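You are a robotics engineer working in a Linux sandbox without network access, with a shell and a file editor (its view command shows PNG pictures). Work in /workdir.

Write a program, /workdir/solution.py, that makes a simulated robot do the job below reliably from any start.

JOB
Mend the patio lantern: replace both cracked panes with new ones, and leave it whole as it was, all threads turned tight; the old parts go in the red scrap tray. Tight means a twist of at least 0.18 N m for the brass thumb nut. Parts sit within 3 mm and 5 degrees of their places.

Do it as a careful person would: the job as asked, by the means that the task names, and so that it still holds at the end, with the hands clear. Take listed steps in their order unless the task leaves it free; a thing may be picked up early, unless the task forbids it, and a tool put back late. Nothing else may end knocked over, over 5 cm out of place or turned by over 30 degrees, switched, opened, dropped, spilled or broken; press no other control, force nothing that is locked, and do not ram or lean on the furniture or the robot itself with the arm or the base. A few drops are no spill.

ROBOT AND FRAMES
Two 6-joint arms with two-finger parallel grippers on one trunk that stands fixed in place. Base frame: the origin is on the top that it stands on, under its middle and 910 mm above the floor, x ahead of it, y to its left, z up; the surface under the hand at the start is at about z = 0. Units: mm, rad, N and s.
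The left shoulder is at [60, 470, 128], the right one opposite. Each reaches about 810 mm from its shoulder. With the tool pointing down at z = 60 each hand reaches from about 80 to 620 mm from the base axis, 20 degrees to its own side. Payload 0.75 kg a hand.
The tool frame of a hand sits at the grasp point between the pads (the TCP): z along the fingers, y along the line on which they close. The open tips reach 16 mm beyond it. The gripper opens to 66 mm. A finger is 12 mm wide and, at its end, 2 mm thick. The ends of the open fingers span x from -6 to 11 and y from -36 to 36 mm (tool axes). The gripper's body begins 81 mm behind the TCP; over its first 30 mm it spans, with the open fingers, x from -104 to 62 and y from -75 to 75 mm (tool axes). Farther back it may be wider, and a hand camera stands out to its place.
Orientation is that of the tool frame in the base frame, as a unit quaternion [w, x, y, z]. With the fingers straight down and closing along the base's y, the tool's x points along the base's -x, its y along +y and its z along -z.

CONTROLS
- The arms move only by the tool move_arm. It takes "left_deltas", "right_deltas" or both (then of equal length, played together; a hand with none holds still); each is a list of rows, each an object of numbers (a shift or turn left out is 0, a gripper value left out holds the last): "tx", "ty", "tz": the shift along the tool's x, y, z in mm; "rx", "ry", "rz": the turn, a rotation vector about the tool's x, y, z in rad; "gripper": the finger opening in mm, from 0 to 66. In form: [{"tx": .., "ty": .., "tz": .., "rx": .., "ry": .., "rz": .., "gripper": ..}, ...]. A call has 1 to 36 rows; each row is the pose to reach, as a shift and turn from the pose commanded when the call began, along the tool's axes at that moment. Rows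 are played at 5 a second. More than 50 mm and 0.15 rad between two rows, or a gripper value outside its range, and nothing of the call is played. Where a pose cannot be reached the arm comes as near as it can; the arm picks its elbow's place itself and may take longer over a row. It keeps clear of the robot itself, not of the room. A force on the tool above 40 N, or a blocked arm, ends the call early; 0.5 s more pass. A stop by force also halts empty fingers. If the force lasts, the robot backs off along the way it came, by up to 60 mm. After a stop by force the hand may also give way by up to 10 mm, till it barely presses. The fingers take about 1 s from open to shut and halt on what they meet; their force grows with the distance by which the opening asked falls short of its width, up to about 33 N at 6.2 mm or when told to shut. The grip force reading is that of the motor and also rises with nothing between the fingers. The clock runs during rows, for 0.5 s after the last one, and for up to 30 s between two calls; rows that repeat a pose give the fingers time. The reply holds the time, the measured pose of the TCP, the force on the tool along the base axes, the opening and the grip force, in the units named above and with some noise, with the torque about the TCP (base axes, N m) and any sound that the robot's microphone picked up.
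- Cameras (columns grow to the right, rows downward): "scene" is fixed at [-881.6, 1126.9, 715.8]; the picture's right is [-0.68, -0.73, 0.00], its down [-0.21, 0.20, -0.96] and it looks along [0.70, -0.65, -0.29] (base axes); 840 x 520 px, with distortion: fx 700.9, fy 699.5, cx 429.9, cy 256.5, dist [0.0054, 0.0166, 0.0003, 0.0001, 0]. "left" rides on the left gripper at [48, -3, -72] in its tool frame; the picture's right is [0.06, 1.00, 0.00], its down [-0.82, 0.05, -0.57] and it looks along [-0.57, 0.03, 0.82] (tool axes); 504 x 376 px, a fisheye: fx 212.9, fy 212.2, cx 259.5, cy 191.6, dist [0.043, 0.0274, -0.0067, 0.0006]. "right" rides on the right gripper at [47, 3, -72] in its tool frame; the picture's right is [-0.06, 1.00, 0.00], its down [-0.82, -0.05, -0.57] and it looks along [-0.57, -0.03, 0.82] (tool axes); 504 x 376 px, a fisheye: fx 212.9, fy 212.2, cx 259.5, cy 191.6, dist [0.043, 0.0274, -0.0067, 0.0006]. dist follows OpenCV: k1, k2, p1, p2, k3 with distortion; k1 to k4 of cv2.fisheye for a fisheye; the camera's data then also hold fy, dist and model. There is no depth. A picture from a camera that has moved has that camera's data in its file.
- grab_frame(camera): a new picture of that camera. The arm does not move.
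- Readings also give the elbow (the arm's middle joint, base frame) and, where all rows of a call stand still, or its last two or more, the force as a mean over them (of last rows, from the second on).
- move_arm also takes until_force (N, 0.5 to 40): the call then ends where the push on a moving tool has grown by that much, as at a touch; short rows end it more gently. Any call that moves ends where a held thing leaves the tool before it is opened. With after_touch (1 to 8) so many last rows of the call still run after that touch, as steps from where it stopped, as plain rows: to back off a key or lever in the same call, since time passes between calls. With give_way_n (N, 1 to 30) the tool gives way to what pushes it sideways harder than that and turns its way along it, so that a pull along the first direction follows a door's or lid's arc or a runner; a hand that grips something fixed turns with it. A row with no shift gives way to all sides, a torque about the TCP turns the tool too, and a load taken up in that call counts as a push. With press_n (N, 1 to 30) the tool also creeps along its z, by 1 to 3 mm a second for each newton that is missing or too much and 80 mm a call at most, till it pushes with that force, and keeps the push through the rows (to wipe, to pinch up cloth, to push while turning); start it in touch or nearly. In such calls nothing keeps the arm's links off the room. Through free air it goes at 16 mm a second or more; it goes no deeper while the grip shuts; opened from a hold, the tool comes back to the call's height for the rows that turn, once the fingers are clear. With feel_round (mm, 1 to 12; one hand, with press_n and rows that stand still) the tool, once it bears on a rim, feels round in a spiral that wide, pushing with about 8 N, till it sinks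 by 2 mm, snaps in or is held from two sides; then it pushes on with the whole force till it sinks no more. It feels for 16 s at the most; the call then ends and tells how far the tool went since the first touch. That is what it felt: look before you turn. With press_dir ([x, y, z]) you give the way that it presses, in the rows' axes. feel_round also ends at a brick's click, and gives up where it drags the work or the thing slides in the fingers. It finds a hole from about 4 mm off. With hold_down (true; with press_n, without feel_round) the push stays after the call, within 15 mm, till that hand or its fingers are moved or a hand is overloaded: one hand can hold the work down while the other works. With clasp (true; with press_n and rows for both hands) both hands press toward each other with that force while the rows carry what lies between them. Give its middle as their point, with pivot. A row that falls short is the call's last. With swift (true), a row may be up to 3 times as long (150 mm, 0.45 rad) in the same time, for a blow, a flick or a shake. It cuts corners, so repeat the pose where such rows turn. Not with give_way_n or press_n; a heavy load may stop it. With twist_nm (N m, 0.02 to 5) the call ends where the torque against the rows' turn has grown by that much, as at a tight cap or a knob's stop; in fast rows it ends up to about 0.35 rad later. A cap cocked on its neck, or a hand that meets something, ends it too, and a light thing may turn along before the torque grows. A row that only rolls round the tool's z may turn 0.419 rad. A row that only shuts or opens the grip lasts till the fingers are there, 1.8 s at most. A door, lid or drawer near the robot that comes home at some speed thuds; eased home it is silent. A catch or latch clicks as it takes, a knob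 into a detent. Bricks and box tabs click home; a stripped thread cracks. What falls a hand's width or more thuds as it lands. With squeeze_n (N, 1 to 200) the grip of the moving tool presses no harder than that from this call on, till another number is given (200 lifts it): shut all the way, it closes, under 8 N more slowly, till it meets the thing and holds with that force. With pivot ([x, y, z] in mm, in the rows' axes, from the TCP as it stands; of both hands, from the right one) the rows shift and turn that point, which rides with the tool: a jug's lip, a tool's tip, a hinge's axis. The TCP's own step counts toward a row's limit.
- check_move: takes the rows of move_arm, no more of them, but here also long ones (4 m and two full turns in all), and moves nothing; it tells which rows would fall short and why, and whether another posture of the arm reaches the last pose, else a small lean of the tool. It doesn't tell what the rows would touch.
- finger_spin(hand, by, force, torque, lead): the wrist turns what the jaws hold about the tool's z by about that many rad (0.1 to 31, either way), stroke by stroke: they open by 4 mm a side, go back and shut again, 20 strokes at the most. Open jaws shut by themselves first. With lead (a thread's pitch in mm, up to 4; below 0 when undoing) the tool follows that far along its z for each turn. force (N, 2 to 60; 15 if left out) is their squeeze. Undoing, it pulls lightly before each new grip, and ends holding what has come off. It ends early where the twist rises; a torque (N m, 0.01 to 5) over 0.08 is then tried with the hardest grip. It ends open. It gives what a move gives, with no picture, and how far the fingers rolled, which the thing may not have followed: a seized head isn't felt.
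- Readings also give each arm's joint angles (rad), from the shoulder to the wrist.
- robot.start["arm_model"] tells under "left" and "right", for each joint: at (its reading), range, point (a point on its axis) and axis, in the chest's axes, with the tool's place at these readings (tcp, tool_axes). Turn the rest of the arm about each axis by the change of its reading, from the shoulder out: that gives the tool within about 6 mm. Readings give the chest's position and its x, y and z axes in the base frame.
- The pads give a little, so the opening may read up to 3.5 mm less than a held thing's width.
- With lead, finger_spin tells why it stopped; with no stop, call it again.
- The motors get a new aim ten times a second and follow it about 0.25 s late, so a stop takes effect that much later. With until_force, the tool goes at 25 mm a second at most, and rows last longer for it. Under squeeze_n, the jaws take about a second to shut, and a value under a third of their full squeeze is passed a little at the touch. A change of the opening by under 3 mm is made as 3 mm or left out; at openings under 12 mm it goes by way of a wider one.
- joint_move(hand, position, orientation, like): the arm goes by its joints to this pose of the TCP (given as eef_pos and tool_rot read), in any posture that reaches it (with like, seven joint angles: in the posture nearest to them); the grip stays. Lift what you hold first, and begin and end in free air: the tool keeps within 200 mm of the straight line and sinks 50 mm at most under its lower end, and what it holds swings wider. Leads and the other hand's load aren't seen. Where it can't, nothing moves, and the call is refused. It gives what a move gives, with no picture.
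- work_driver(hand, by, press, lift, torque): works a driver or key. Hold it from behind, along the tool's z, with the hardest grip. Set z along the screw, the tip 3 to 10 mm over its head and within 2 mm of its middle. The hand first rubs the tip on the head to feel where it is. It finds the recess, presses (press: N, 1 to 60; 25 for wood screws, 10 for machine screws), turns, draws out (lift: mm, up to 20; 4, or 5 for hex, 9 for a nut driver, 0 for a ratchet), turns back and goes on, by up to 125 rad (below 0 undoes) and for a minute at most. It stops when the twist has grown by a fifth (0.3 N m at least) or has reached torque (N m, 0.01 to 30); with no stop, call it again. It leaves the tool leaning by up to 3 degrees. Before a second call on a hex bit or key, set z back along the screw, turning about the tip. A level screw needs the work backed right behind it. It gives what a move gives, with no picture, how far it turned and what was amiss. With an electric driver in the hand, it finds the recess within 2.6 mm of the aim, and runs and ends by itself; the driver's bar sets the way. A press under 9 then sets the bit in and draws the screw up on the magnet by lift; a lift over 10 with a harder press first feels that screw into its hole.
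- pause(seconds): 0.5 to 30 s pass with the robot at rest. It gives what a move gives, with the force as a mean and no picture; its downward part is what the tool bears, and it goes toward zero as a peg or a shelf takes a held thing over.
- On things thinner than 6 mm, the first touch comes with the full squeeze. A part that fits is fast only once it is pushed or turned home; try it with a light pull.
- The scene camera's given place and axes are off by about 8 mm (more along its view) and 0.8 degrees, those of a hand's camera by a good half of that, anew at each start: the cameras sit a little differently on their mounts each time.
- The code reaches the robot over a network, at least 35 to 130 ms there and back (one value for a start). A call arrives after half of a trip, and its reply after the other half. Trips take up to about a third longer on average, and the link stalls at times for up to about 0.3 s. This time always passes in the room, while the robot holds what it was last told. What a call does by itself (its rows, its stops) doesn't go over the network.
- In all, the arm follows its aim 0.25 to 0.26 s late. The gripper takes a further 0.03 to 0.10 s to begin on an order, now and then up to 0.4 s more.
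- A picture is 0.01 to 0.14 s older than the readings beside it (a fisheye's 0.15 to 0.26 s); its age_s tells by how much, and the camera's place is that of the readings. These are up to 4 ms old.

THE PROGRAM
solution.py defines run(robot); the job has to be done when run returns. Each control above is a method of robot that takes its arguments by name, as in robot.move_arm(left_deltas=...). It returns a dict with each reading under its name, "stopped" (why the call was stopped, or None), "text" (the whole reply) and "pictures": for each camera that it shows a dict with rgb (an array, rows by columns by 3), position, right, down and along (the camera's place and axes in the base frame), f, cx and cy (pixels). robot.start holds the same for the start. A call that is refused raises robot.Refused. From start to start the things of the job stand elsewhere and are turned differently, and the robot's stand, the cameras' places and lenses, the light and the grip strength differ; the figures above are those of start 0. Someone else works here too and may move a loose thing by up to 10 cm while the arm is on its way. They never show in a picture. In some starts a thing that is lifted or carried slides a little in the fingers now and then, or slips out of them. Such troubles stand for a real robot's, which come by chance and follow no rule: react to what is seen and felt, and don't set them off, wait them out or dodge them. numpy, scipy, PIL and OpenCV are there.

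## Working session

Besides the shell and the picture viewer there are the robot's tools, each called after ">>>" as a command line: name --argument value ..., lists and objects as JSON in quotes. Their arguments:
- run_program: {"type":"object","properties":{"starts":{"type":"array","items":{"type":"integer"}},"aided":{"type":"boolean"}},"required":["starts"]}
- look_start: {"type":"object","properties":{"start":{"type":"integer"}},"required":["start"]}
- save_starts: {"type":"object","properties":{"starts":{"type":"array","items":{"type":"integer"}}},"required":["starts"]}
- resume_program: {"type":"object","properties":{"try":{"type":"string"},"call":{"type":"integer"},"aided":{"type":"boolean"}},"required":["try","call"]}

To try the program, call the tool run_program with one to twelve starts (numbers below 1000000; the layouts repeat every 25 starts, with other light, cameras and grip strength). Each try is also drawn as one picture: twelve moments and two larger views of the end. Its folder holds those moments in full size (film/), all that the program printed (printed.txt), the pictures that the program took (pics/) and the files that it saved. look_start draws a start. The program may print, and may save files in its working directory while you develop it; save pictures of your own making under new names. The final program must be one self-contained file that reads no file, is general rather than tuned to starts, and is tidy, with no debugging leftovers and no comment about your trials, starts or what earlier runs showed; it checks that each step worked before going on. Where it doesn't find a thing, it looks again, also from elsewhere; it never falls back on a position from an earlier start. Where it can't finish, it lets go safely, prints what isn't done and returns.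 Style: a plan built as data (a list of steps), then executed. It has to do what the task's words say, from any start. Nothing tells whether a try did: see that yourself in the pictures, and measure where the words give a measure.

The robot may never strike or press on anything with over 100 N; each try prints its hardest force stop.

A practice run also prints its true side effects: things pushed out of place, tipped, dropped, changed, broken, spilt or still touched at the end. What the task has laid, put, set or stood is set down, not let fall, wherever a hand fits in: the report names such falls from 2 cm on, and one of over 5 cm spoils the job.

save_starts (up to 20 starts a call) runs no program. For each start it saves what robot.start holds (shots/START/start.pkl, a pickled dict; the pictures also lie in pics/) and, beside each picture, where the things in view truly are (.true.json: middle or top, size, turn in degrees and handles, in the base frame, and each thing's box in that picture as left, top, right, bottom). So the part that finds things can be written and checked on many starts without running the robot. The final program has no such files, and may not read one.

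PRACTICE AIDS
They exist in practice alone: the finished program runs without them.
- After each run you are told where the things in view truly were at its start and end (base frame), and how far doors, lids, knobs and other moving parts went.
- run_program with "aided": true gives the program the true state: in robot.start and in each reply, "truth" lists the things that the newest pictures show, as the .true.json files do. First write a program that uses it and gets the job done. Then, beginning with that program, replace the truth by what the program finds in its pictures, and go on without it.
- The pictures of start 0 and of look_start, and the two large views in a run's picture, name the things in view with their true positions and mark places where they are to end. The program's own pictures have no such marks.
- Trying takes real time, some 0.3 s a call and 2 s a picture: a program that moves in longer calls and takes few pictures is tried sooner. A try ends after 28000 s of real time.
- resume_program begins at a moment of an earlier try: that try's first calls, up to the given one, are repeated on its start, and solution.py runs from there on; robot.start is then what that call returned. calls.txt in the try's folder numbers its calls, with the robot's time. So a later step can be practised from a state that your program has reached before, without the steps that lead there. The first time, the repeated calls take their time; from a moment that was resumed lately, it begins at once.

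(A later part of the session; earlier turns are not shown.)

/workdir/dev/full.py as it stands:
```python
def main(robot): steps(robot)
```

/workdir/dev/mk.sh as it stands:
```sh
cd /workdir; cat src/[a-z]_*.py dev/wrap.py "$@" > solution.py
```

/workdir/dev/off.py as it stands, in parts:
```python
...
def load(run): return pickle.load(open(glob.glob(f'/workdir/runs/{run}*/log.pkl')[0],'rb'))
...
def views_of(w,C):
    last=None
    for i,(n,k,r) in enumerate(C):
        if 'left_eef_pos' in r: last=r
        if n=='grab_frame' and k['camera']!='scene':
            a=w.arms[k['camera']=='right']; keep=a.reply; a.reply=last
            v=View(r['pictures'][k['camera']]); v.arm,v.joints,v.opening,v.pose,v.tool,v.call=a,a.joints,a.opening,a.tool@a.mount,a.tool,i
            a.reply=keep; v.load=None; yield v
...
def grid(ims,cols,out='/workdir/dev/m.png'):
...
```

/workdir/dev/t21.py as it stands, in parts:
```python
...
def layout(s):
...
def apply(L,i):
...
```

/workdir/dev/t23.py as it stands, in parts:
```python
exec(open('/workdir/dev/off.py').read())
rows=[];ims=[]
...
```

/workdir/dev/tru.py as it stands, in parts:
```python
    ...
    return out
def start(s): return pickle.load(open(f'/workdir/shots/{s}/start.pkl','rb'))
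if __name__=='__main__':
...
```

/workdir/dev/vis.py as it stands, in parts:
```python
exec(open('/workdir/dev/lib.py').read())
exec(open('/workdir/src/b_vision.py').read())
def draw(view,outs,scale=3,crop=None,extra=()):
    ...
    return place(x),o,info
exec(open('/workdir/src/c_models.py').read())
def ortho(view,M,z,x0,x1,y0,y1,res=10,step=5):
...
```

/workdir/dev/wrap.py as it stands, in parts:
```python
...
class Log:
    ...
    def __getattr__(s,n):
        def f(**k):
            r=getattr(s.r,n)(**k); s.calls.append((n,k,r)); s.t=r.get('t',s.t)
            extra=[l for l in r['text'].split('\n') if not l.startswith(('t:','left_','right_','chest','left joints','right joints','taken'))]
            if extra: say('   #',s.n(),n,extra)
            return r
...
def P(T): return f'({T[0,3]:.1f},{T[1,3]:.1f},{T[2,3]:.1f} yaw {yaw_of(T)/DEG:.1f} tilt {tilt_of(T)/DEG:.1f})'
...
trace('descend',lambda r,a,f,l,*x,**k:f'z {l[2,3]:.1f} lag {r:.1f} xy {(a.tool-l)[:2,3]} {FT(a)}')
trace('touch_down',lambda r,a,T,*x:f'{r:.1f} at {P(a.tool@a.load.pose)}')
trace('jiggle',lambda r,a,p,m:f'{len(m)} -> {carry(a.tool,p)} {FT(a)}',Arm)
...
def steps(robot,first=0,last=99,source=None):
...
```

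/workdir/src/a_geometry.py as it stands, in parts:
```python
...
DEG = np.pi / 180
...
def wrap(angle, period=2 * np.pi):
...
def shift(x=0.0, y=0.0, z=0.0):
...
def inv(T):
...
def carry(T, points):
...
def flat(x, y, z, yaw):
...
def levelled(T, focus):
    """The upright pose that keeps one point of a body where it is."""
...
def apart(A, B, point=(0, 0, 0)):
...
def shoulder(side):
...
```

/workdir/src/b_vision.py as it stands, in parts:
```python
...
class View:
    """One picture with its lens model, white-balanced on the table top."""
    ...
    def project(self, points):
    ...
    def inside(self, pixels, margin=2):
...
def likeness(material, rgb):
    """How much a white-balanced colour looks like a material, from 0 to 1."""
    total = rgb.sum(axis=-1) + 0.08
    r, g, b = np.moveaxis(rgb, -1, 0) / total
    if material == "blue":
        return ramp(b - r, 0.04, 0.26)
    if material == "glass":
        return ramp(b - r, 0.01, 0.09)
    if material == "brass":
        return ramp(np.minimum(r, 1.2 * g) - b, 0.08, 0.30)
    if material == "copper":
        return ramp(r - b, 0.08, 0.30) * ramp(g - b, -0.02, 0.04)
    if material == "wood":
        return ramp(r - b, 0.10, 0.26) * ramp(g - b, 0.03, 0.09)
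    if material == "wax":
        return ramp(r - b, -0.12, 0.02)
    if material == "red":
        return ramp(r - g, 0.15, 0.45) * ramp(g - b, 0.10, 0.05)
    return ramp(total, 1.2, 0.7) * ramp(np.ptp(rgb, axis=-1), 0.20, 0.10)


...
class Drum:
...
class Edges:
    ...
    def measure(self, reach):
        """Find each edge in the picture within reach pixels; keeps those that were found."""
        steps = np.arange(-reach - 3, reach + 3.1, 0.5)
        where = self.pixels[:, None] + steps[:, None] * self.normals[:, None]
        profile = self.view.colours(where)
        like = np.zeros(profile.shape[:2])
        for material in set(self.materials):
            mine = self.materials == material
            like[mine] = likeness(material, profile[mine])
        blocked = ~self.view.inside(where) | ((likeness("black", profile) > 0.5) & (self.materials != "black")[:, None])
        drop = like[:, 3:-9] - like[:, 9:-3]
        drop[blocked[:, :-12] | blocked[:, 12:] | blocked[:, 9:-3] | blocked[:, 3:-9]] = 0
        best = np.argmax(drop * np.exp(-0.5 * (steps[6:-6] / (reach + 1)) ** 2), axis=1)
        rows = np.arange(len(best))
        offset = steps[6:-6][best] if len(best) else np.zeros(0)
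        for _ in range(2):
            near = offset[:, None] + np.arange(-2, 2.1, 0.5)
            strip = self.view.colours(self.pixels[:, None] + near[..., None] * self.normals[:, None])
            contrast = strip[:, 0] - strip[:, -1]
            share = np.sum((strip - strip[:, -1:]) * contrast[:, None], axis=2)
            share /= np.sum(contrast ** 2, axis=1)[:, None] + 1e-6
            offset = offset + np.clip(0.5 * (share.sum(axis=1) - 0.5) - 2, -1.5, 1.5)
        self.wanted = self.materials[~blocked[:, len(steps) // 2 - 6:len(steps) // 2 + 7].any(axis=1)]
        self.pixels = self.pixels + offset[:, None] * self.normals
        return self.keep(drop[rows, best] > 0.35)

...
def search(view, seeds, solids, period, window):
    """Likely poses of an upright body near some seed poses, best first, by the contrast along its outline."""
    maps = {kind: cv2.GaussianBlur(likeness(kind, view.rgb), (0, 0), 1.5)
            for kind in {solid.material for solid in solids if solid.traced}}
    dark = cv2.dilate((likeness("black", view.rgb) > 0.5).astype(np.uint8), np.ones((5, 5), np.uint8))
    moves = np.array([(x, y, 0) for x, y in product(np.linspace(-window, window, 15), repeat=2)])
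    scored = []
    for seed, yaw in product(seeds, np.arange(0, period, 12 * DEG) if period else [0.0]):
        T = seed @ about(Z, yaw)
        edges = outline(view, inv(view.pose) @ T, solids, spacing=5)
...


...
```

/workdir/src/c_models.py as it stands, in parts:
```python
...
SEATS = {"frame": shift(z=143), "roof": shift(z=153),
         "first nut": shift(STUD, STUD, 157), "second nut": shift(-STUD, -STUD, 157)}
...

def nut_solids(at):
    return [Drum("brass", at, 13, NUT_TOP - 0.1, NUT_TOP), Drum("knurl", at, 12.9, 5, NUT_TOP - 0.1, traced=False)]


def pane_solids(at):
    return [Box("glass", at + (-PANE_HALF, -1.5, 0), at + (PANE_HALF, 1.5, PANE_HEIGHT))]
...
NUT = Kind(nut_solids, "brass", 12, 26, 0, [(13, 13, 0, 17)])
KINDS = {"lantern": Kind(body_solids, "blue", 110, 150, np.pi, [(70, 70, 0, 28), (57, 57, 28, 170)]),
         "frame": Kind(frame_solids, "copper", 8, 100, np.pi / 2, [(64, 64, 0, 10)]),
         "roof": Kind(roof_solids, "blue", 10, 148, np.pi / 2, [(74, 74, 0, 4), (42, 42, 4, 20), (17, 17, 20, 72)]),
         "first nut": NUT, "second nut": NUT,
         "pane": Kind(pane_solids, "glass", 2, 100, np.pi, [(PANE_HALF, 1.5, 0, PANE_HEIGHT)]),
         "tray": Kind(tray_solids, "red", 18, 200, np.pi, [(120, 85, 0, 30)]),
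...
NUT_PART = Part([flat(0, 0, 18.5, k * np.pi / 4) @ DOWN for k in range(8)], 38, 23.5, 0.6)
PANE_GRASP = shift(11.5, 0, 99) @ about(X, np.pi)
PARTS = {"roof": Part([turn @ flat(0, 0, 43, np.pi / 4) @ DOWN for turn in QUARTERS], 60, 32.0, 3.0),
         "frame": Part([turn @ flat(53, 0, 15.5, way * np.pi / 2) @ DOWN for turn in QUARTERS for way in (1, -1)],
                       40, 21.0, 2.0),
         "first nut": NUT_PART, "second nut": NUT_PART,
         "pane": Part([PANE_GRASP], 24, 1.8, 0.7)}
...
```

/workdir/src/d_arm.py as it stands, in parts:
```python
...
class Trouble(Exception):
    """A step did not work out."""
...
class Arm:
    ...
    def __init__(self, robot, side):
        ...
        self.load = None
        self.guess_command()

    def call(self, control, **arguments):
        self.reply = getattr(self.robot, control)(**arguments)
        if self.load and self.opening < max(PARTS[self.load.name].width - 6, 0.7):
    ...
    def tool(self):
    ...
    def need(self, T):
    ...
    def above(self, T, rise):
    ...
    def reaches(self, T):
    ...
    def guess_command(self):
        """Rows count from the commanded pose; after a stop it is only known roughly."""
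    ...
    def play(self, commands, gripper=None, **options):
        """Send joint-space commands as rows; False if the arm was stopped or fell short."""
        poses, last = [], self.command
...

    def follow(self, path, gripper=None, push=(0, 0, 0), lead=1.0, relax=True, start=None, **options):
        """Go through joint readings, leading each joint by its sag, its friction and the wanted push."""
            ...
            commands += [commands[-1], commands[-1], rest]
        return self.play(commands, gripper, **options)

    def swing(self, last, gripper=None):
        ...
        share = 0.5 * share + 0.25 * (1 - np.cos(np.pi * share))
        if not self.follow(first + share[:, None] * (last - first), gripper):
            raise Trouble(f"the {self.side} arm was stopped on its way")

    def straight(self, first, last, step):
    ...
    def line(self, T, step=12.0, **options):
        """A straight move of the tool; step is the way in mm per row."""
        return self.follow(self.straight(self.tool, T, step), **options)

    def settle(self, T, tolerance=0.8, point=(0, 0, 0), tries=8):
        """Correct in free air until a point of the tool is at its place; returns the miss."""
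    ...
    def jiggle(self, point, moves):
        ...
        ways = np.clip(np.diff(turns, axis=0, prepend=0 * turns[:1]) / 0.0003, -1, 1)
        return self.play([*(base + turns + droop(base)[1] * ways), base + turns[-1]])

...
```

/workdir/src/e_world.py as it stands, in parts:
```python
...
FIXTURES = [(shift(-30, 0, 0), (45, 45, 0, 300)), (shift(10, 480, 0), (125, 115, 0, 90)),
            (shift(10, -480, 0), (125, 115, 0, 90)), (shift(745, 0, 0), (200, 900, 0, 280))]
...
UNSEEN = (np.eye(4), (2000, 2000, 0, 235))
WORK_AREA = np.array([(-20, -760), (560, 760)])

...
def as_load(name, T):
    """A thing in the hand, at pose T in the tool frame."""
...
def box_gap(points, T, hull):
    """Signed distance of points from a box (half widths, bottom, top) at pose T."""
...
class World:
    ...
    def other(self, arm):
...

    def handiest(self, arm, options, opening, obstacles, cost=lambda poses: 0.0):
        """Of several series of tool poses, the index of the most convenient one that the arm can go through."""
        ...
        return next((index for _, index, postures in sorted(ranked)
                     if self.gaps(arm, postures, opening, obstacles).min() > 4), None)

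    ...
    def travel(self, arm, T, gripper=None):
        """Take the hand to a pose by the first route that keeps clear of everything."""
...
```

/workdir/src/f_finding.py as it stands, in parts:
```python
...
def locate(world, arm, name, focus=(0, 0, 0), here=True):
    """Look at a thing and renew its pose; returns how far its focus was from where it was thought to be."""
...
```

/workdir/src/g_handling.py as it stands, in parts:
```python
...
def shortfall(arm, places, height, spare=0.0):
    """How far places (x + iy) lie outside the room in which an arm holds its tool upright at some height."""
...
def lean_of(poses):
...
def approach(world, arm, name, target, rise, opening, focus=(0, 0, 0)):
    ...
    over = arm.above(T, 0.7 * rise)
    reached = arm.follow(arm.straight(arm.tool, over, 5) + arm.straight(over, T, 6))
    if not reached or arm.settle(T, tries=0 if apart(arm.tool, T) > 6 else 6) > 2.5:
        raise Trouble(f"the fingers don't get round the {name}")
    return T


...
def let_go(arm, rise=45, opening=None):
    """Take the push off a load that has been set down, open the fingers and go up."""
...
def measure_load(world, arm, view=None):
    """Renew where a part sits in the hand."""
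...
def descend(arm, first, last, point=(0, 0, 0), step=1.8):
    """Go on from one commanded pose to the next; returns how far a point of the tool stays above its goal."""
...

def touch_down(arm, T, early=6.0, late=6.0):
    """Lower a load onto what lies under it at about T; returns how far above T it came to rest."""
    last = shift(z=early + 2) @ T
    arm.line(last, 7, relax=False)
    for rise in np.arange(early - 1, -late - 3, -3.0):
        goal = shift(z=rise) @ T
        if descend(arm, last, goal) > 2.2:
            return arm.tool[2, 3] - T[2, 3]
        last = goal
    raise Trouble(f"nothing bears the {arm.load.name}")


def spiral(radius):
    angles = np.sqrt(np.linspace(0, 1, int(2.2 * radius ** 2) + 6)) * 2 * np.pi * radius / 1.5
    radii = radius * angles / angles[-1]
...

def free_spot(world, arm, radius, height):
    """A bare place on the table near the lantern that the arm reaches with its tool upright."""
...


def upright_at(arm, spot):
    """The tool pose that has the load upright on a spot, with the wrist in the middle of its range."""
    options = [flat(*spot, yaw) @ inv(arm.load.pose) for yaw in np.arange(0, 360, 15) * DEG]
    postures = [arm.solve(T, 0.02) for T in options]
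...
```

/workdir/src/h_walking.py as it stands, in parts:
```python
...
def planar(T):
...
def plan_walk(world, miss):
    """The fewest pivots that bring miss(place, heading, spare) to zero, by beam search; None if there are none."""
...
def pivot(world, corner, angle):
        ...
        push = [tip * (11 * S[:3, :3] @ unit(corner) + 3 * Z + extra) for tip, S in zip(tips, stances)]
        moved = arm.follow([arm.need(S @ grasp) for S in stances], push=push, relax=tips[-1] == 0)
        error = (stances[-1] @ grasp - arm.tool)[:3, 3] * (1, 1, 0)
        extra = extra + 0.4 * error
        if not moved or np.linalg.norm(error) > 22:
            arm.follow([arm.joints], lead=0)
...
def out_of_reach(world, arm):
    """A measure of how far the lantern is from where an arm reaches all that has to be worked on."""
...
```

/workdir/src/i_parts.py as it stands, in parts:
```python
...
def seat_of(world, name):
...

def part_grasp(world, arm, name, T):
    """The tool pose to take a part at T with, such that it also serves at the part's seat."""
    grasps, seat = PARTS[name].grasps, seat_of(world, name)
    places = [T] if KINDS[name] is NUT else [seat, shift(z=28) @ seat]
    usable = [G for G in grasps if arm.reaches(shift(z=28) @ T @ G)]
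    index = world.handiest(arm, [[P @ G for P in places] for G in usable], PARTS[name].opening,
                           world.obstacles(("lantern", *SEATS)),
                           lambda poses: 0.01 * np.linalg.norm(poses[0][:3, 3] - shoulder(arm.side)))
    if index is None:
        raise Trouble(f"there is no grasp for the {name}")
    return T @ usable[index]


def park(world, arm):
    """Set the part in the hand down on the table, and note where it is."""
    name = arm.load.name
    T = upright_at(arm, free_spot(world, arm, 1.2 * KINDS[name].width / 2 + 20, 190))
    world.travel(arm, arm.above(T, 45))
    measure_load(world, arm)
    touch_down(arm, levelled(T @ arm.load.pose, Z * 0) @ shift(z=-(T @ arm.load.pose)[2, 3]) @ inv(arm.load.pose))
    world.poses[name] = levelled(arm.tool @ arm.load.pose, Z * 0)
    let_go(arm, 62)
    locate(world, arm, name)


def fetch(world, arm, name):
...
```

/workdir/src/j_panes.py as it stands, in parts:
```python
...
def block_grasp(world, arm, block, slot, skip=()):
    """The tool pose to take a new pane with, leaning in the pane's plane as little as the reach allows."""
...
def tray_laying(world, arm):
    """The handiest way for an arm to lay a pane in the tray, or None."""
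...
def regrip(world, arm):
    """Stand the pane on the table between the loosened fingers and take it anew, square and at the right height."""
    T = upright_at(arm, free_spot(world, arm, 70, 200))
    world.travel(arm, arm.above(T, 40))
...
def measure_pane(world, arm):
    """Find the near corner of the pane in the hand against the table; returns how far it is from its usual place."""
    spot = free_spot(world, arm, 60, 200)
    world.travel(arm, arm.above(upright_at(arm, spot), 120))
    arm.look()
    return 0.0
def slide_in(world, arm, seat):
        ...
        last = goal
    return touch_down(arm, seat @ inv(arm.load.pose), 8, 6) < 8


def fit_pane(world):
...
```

View /workdir/dev/m.png

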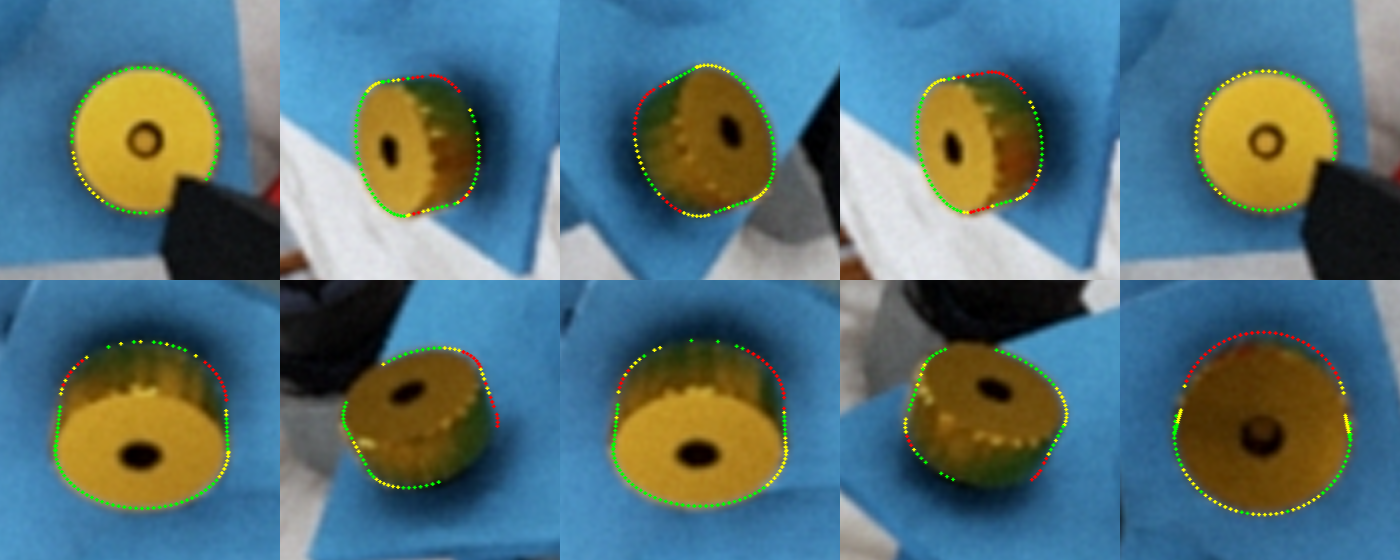

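```bash
cd /workdir && cat > dev/ed.py <<'E'
def sub(path,old,new,count=1):
    path='/workdir/'+path
    s=open(path).read(); assert old in s,(path,old); open(path,'w').write(s.replace(old,new,count))
def swap(path,name,new):
    "replace a top-level def (or method) by name"
    import re
    path='/workdir/'+path; s=open(path).read()
    m=re.search(r'^( *)def '+name+r'\(.*?(?=^\1\S|^\S|\Z)',s,re.S|re.M); assert m,name
    # extend: regex stops at the first line of the same or lower indent after the def line
    start=m.start(); ind=m.group(1); lines=s[start:].split('\n'); n=1
    while n<len(lines) and (not lines[n].strip() or lines[n].startswith(ind+' ')): n+=1
    while not lines[n-1].strip(): n-=1
    open(path,'w').write(s[:start]+new.strip('\n')+'\n'+'\n'.join(lines[n:]))
E
python3 - <<'E'
exec(open('/workdir/dev/ed.py').read())
swap('src/c_models.py','nut_solids','''
def nut_solids(at):
    return [Drum("brass", at, 12.55, 16.7, 16.8), Drum("brass", at, 12.5, 5, 16.7, traced=False),
            Drum("hole", at, 3.2, 16.8, 16.9)]
''')
sub('src/b_vision.py','''    if material == "red":''','''    if material == "hole":
        return -0.6 * np.log(rgb[..., 1] + 0.05)
    if material == "red":''')
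sub('src/b_vision.py','''        blocked = ~self.view.inside(where) | ((likeness("black", profile) > 0.5) & (self.materials != "black")[:, None])
''','''        bright = ~np.isin(self.materials, ("black", "hole"))
        blocked = ~self.view.inside(where) | ((likeness("black", profile) > 0.5) & bright[:, None])
''')
sub('src/b_vision.py','''for kind in {solid.material for solid in solids if solid.traced}}''','''for kind in {solid.material for solid in solids if solid.traced} - {"hole"}}''')
sub('src/d_arm.py','''"""Send joint-space commands as rows; False if the arm was stopped or fell short."""''','''"""Send joint-space commands as rows."""''')
sub('src/d_arm.py','''                self.guess_command()
                return False
        return True
''','''                self.guess_command()
                raise Trouble(f"the {self.side} arm was stopped on its way")
''')
sub('src/d_arm.py','''        return self.play(commands, gripper, **options)''','''        self.play(commands, gripper, **options)''')
sub('src/d_arm.py','''        if not self.follow(first + share[:, None] * (last - first), gripper):
            raise Trouble(f"the {self.side} arm was stopped on its way")
''','''        self.follow(first + share[:, None] * (last - first), gripper)
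''')
sub('src/d_arm.py','return self.follow(self.straight','self.follow(self.straight')
sub('src/d_arm.py','return self.play([*(base','self.play([*(base')
sub('src/g_handling.py','''    reached = arm.follow(arm.straight(arm.tool, over, 5) + arm.straight(over, T, 6))
    if not reached or arm.settle(T, tries=0 if apart(arm.tool, T) > 6 else 6) > 2.5:''','''    arm.follow(arm.straight(arm.tool, over, 5) + arm.straight(over, T, 6))
    if apart(arm.tool, T) > 6 or arm.settle(T, tries=6) > 2.5:''')
sub('src/h_walking.py','''        moved = arm.follow(''','''        arm.follow(''')
sub('src/h_walking.py','''if not moved or np.linalg''','''if np.linalg''')
sub('src/e_world.py','''obstacles, cost=lambda poses: 0.0):''','''obstacles, cost=lambda poses: 0.0, room=4.0):''')
sub('src/e_world.py','''.min() > 4), None)''','''.min() > room), None)''')
swap('src/g_handling.py','touch_down','''
def touch_down(arm, T, early=6.0, late=6.0):
    """Lower a load onto what lies under it, which it meets at about T."""
    last = shift(z=early + 2) @ T
    arm.line(last, 7, relax=False)
    for rise in np.arange(early - 1, -late - 3, -3.0):
        goal = shift(z=rise) @ T
        if descend(arm, last, goal) > 2.2:
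            if arm.tool[2, 3] > T[2, 3] + early + 3:
                raise Trouble(f"the {arm.load.name} meets something too early")
            return
        last = goal
    raise Trouble(f"nothing bears the {arm.load.name}")
''')
swap('src/g_handling.py','free_spot','''
def free_place(world, arm):
    """A tool pose that has the load upright on a bare place of the table, not far from the lantern."""
    radius = np.hypot(*KINDS[arm.load.name].hull[0][:2])
    obstacles = world.obstacles()[1:]
    places = np.array([complex(x, y) for x, y in product(range(120, 541, 10), range(-740, 741, 10))])
    points = np.c_[places.real, places.imag, np.zeros(len(places))]
    gaps = np.array([box_gap(points, T, (*hull[:2], -500, 500)) for T, hull in obstacles])
    tall = np.array([T[2, 3] + hull[3] > 80 for T, hull in obstacles])
    from_shoulder = np.abs(places - complex(*shoulder(arm.side)[:2]))
    cost = (np.abs(places - complex(*world.poses["lantern"][:2, 3])) + 8 * np.maximum(radius + 45 - gaps.min(axis=0), 0)
            + 4 * np.maximum(140 - gaps[tall].min(axis=0), 0))
    usable = (shortfall(arm, places, 150, 0.6 * radius) == 0) & (from_shoulder > 200 + 0.6 * radius)
    usable &= gaps.min(axis=0) > radius + 18
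    for spot in points[usable][np.argsort(cost[usable])][::3]:
        options = [[flat(*spot, yaw) @ inv(arm.load.pose)] for yaw in np.arange(0, 360, 30) * DEG]
        index = world.handiest(arm, options, PARTS[arm.load.name].opening, obstacles, room=18)
        if index is not None:
            return options[index][0]
    raise Trouble("there is no free place on the table")
''')
s=open('/workdir/src/g_handling.py').read(); s=s[:s.index('\n\ndef upright_at')]; open('/workdir/src/g_handling.py','w').write(s)
swap('src/i_parts.py','part_grasp','''
def part_grasp(world, arm, name, T):
    """The tool pose to take a part at T with, such that it also serves at the part's seat."""
    grasps = PARTS[name].grasps
    places = [T] if KINDS[name] is NUT else [T, seat_of(world, name)]
    usable = [G for G in grasps if all(arm.reaches(shift(z=28) @ P @ G) and arm.reaches(P @ G) for P in places)
              and world.gaps(arm, [arm.need(T @ G)], PARTS[name].opening, world.obstacles((name, "roof"))[1:])[0] > 4 - 30 * T[2, 3]]
    index = world.handiest(arm, [[places[-1] @ G] for G in usable], PARTS[name].opening, FIXTURES,
                           lambda poses: 0.01 * np.linalg.norm(poses[0][:3, 3] - shoulder(arm.side)))
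    if index is None:
        raise Trouble(f"there is no grasp for the {name}")
    return T @ usable[index]
''')
swap('src/i_parts.py','park','''
def park(world, arm):
    """Set the part in the hand down on the table, and note where it is."""
    name, T = arm.load.name, free_place(world, arm)
    place = T @ arm.load.pose
    world.travel(arm, arm.above(T, 45))
    measure_load(world, arm)
    touch_down(arm, place @ inv(arm.load.pose), 8 if name == "frame" else 6)
    world.poses[name] = levelled(arm.tool @ arm.load.pose, Z * 0)
    let_go(arm, 62)
    locate(world, arm, name)
''')
sub('src/j_panes.py','T = upright_at(arm, free_spot(world, arm, 70, 200))','T = free_place(world, arm)')
sub('src/j_panes.py','''    spot = free_spot(world, arm, 60, 200)
    world.travel(arm, arm.above(upright_at(arm, spot), 120))
''','''    world.travel(arm, arm.above(free_place(world, arm), 120))
''')
sub('src/j_panes.py','''    return touch_down(arm, seat @ inv(arm.load.pose), 8, 6) < 8
''','''    touch_down(arm, seat @ inv(arm.load.pose), 8, 6)
    return True
''')
sub('dev/wrap.py',"'taken'))]","'taken','stops so far'))]")
sub('dev/wrap.py',"f'{r:.1f} at {P(a.tool@a.load.pose)}'","f'{(a.tool-T)[2,3]:.1f} at {P(a.tool@a.load.pose)}'")
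E
cat > dev/t24.py <<'E'
exec(open('/workdir/dev/t21.py').read().split("if __name__")[0])
for s in range(25):
    w=layout(s); t=time.time(); L0=w.poses['lantern']; costs={}
    for a in w.arms:
        picks=[block_grasp(w,a,w.poses['block'],k,('lantern',*SEATS)) for k in (0,1)]
        r=plan_walk(w,out_of_reach(w,a)) if all(T is not None for T in picks) else None
        if r is not None: costs[a]=(len(r)+max(lean_of([T]) for T in picks)/10/DEG,r)
    a=min(costs,key=lambda a:costs[a][0]); L=L0
    for i in costs[a][1]: L=apply(L,i)
    w.poses['lantern']=L; out=[]
    try:
        for n in ('first nut','second nut','roof','frame'):
            G=NUT_PART.grasps[0] if 'nut' in n else inv(seat_of(w,n))@part_grasp(w,a,n,seat_of(w,n))
            w.mounted.remove(n); a.load=as_load(n,inv(G)); T=free_place(w,a); w.poses[n]=T@a.load.pose; a.load=None; out.append(w.poses[n][:2,3].round())
        ok=[block_grasp(w,a,w.poses['block'],k) is not None for k in (0,1)]; w.cracked={1}
        lay=[tray_laying(w,b) is not None for b in (a,w.other(a))]
        a.load=as_load('pane',inv(PANE_GRASP)); out.append((free_place(w,a)@a.load.pose)[:2,3].round()); a.load=None
        for n in ('frame','roof','first nut','second nut'):
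            part_grasp(w,a,n,w.poses[n]); del w.poses[n]; w.mounted.add(n)
        w.home=L0; at,turn=planar(L0)
        back=plan_walk(w,lambda place, heading, spare: np.maximum(np.abs(place - at) - 22 + spare, 0)+ 100 * np.maximum(np.abs(np.angle(heading / turn)) - (13 - spare / 2) * DEG, 0))
        print(s,a.side,len(costs[a][1]),None if back is None else len(back),L[:2,3].round(),*out,ok,lay,round(time.time()-t,1))
    except Trouble as e: print(s,a.side,out,'TROUBLE',e)
E
python3 dev/t24.py
```

```text
0 left 2 2 [272.  53.] [420. 200.] [420. 280.] [390. 450.] [280. 630.] [440. 120.] [True, True] [False, True] 0.6
1 right 4 4 [230. -62.] [ 370. -260.] [420. -70.] [ 320. -420.] [ 270. -640.] [ 410. -170.] [True, True] [False, True] 1.8
2 right 1 1 [244. -86.] [430. -80.] [ 430. -200.] [ 360. -460.] [ 270. -650.] [ 420. -300.] [True, True] [False, True] 0.6
3 left 0 0 [299. 124.] [390. 320.] [140. 240.] [390. 630.] [200. 720.] [450. 230.] [True, True] [True, False] 1.2
4 right 2 2 [ 354. -155.] [240.  30.] [ 400. -370.] [ 320. -520.] [ 400. -720.] [200. -70.] [True, True] [False, True] 0.6
5 right 3 3 [269. -15.] [ 430. -150.] [ 400. -340.] [ 330. -500.] [ 220. -710.] [ 260. -350.] [True, True] [False, True] 0.9
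6 right 1 1 [ 210. -103.] [ 380. -250.] [420. -70.] [ 390. -450.] [ 280. -630.] [ 410. -160.] [True, True] [False, True] 0.6
7 left 3 3 [232. 190.] [420. 120.] [430. 200.] [390. 550.] [230. 700.] [420. 310.] [True, True] [True, True] 0.8
8 right [array([400., -60.]), array([ 410., -260.]), array([ 310., -700.])] TROUBLE there is no free place on the table
9 right 2 2 [259. -58.] [ 400. -230.] [ 350. -300.] [ 330. -470.] [ 390. -680.] [ 430. -120.] [True, True] [False, True] 0.6
10 right 3 3 [206. -64.] [ 400. -210.] [420. -70.] [ 380. -380.] [ 290. -580.] [ 360. -140.] [True, True] [False, True] 0.9
11 left 2 2 [205. 170.] [400.  80.] [410. 290.] [300. 580.] [150. 740.] [410. 190.] [True, True] [True, True] 0.7
12 right 1 0 [225. -75.] [ 410. -230.] [420. -70.] [ 390. -440.] [ 280. -620.] [ 430. -150.] [True, True] [False, True] 0.6
13 right 1 1 [193. -58.] [ 420. -100.] [ 140. -260.] [ 380. -410.] [ 280. -600.] [ 440. -200.] [True, True] [False, True] 0.6
14 left 2 2 [223.  73.] [410. 190.] [410. 290.] [370. 460.] [270. 650.] [410.  90.] [True, True] [False, True] 0.6
15 left 0 0 [287. 113.] [410. 320.] [450. 120.] [330. 600.] [160. 740.] [440. 220.] [True, True] [True, False] 1.6
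16 right 1 1 [199. -62.] [ 380. -210.] [420. -70.] [ 380. -380.] [ 290. -580.] [ 450. -160.] [True, True] [False, True] 0.6
17 right 2 2 [198. -61.] [ 410. -170.] [420. -70.] [ 330. -490.] [ 430. -300.] [ 400. -640.] [True, True] [False, True] 0.7
18 left 2 2 [190. 265.] [340. 110.] [400. 160.] [410. 320.] [260. 660.] [410. 510.] [True, True] [True, True] 0.7
19 right 2 2 [193. -64.] [ 400. -180.] [420. -70.] [ 390. -430.] [ 280. -610.] [ 420. -270.] [True, True] [False, True] 0.6
20 right 2 2 [237. -98.] [ 400. -240.] [ 360. -310.] [ 350. -480.] [ 240. -690.] [ 430. -110.] [True, True] [False, True] 0.6
21 left 1 1 [275.  80.] [420. 230.] [400. 410.] [310. 560.] [170. 740.] [450. 130.] [True, True] [False, True] 0.6
22 right 1 1 [243. -88.] [ 410. -230.] [ 430. -130.] [ 390. -460.] [ 270. -640.] [ 320. -240.] [True, True] [False, True] 0.6
23 right 3 3 [216. -63.] [ 370. -250.] [420. -70.] [ 320. -410.] [ 280. -630.] [ 410. -160.] [True, True] [False, True] 1.1
24 right 1 1 [226. -91.] [ 410. -190.] [ 420. -280.] [ 330. -490.] [ 230. -710.] [410. -90.] [True, True] [False, True] 0.6
```

```bash
cd /workdir && cat > dev/t25.py <<'E'
exec(open('/workdir/dev/off.py').read())
ims=[]
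for s in range(25):
    st=pickle.load(open(f'/workdir/shots/{s}/start.pkl','rb')); pic=st['pictures']['scene']; v=View(pic)
    xs=np.arange(900,-200,-7.); ys=np.arange(1100,-1100,-7.); Pw=np.stack(np.broadcast_arrays(xs[:,None],ys[None,:],0.),-1)
    px=v.project(carry(inv(v.pose),Pw)).astype(np.float32)
    im=cv2.remap(pic['rgb'][...,::-1].copy(),px[...,0],px[...,1],cv2.INTER_LINEAR)
    f=lambda x,y:(int((1100-y)/7),int((900-x)/7))
    cv2.rectangle(im,f(560,840),f(60,-840),(0,0,255),1); cv2.putText(im,str(s),(2,14),0,.5,(0,255,255),2); ims.append(im)
grid(ims,5)
E
python3 dev/t25.py
```

```text
(no output)
```

View /workdir/dev/m.png

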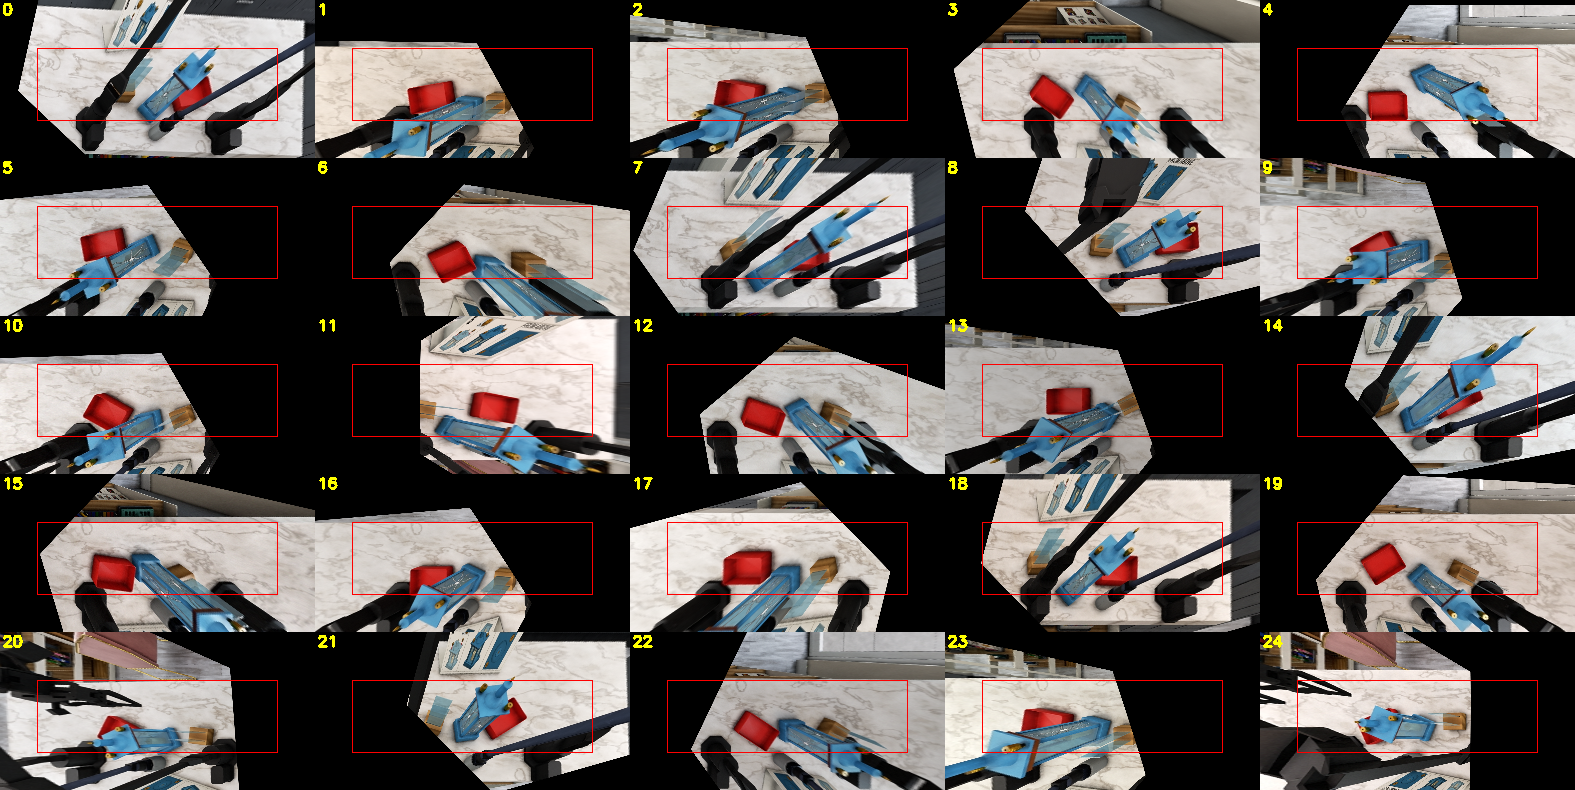

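```bash
cd /workdir && python3 - <<'E'
exec(open('/workdir/dev/ed.py').read())
sub('src/g_handling.py','range(-740, 741, 10)','range(-780, 781, 10)')
sub('src/g_handling.py','''8 * np.maximum(radius + 45 - gaps.min(axis=0), 0)
''','''3 * np.abs(radius + 35 - gaps.min(axis=0))
''')
sub('src/g_handling.py','''    usable &= gaps.min(axis=0) > radius + 18
''','''    usable &= (gaps.min(axis=0) > radius + 10) & (np.abs(places.imag) + radius < WORK_AREA[1, 1])
''')
sub('src/g_handling.py','room=18)','room=15)')
sub('src/e_world.py','[(-20, -760), (560, 760)]','[(-20, -830), (570, 830)]')
E
python3 dev/t24.py; cat > dev/res.py <<'E'
import sys,re,glob,os
run,first=sys.argv[1],int(sys.argv[2]); last=int(sys.argv[3]) if len(sys.argv)>3 else 99
d=glob.glob(f'/workdir/runs/{run}*')[0]
open('/workdir/dev/cur.py','w').write(f'def main(robot): steps(robot,{first},{last},"{os.path.basename(d)}")\n')
os.system('sh /workdir/dev/mk.sh dev/cur.py')
print(os.path.basename(d),[l for l in open(d+'/out.txt') if l.startswith(f'=== STEP {first} ')])
E
python3 dev/res.py 023 3
```

```text
0 left 2 2 [272.  53.] [390. 180.] [420. 240.] [400. 430.] [300. 600.] [440. 120.] [True, True] [False, True] 0.6
1 right 4 4 [230. -62.] [ 360. -250.] [ 410. -220.] [ 320. -400.] [ 280. -610.] [ 410. -120.] [True, True] [False, True] 1.7
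2 right 1 1 [244. -86.] [ 140. -260.] [ 400. -210.] [ 400. -430.] [ 300. -600.] [ 420. -110.] [True, True] [False, True] 0.6
3 left 0 0 [299. 124.] [380. 330.] [420. 280.] [400. 610.] [230. 710.] [160. 220.] [True, True] [True, False] 1.4
4 right 2 2 [ 354. -155.] [230.  40.] [200. -10.] [ 390. -370.] [ 320. -560.] [300. -10.] [True, True] [False, True] 0.6
5 right 3 3 [269. -15.] [ 410. -140.] [ 430. -200.] [ 380. -390.] [ 310. -580.] [ 240. -330.] [True, True] [False, True] 0.9
6 right 1 1 [ 210. -103.] [ 320. -230.] [ 390. -250.] [ 400. -410.] [ 420. -130.] [ 290. -520.] [True, True] [False, True] 0.6
7 left 3 3 [232. 190.] [320.   0.] [380.  40.] [420. 170.] [400. 490.] [420. 350.] [True, True] [True, True] 0.8
8 right 0 0 [ 202. -149.] [ 400. -280.] [ 420. -210.] [ 300. -690.] [370. -90.] [ 330. -250.] [True, True] [True, False] 2.4
9 right 2 2 [259. -58.] [ 330. -270.] [ 390. -240.] [ 370. -420.] [ 280. -600.] [ 420. -150.] [True, True] [False, True] 0.6
10 right 3 3 [206. -64.] [ 350. -200.] [ 400. -250.] [ 330. -390.] [ 290. -600.] [ 410. -120.] [True, True] [False, True] 0.8
11 left 2 2 [205. 170.] [320.   0.] [380.  40.] [410. 260.] [400. 510.] [420. 110.] [True, True] [True, True] 0.7
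12 right 1 0 [225. -75.] [ 360. -210.] [ 410. -260.] [ 380. -430.] [ 280. -600.] [ 420. -130.] [True, True] [False, True] 0.6
13 right 1 1 [193. -58.] [ 390. -120.] [420. -70.] [ 390. -390.] [ 300. -570.] [ 150. -250.] [True, True] [False, True] 0.6
14 left 2 2 [223.  73.] [390. 190.] [420. 250.] [400. 400.] [300. 570.] [420. 100.] [True, True] [False, True] 0.6
15 left 0 0 [287. 113.] [390. 330.] [400. 400.] [330. 590.] [180. 730.] [430. 240.] [True, True] [True, False] 1.9
16 right 1 1 [199. -62.] [ 320. -190.] [ 390. -200.] [ 380. -360.] [ 310. -550.] [ 410. -100.] [True, True] [False, True] 0.6
17 right 2 2 [198. -61.] [ 360. -180.] [ 420. -150.] [ 350. -470.] [ 430. -280.] [380. -60.] [True, True] [False, True] 0.6
18 left 2 2 [190. 265.] [320.  90.] [370. 140.] [410. 310.] [270. 650.] [390.  70.] [True, True] [True, True] 0.7
19 right 2 2 [193. -64.] [ 400. -180.] [ 420. -110.] [ 400. -380.] [ 310. -560.] [350. -40.] [True, True] [False, True] 0.6
20 right 2 2 [237. -98.] [ 360. -290.] [ 400. -230.] [ 400. -440.] [ 280. -600.] [ 420. -130.] [True, True] [False, True] 0.6
21 left 1 1 [275.  80.] [380. 230.] [430. 210.] [390. 440.] [290. 610.] [450. 130.] [True, True] [False, True] 0.7
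22 right 1 1 [243. -88.] [ 150. -230.] [ 400. -260.] [ 400. -420.] [ 420. -130.] [ 280. -530.] [True, True] [False, True] 0.6
23 right 3 3 [216. -63.] [ 330. -230.] [ 400. -230.] [ 330. -390.] [ 400. -110.] [ 280. -540.] [True, True] [False, True] 1.1
24 right 1 1 [226. -91.] [ 390. -190.] [ 420. -250.] [ 330. -480.] [ 240. -690.] [ 420. -100.] [True, True] [False, True] 0.6
023_start12 ['=== STEP 3 call 93 t 207: take off the first nut\n']
```

>>> resume_program --try "023_start12" --call 93 --aided true

```text
start 12: the program ran to its end; ended at 1302 s after 551 calls; force stops 0; side effects: none; picture: runs/024_start12/film.png
truly, at the start (base frame, mm): patio lantern middle [233.0, -57.0, 85.0], turned 27.0 degrees; lantern pane middle [256.0, -287.0, 65.0], turned 71.0 degrees; lantern pane middle [206.0, -270.0, 65.0], turned 71.0 degrees; lantern pane middle [210.0, -12.0, 85.0], turned 27.0 degrees; lantern pane middle [188.0, -79.0, 85.0], turned 117.0 degrees; lantern frame middle [233.0, -57.0, 148.0], turned 27.0 degrees; lantern roof middle [233.0, -57.0, 189.0], turned 27.0 degrees; brass thumb nut middle [210.0, -127.0, 165.0], turned 27.0 degrees; brass thumb nut middle [256.0, 14.0, 165.0], turned 27.0 degrees; cracked pane middle [256.0, -101.0, 85.0], turned 27.0 degrees; cracked pane middle [277.0, -34.0, 85.0], turned 117.0 degrees; scrap tray top [216.0, 200.0, 4.0], turned 71.0 degrees; pane block middle [231.0, -279.0, 17.0], turned 71.0 degrees; red scrap tray middle [216.0, 200.0, 15.0], turned 71.0 degrees
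truly, at the end (base frame, mm): patio lantern middle [222.0, -72.0, 85.0], turned 16.0 degrees; lantern pane middle [271.0, -59.0, 85.0], turned 105.0 degrees; lantern pane middle [235.0, -120.0, 85.0], turned 16.0 degrees; lantern pane middle [209.0, -24.0, 85.0], turned 16.0 degrees; lantern pane middle [174.0, -85.0, 85.0], turned 106.0 degrees; lantern frame middle [223.0, -72.0, 148.0], turned 16.0 degrees; lantern roof middle [223.0, -71.0, 189.0], turned 16.0 degrees; brass thumb nut middle [186.0, -137.0, 165.0], turned -5.0 degrees; brass thumb nut middle [259.0, -7.0, 165.0], turned 76.0 degrees; cracked pane middle [209.0, 173.0, 6.0], turned -38.0 degrees; cracked pane middle [205.0, 159.0, 9.0], turned 131.0 degrees; scrap tray top [216.0, 200.0, 4.0], turned 71.0 degrees; pane block middle [231.0, -278.0, 17.0], turned 71.0 degrees; red scrap tray middle [216.0, 200.0, 15.0], turned 71.0 degrees
```

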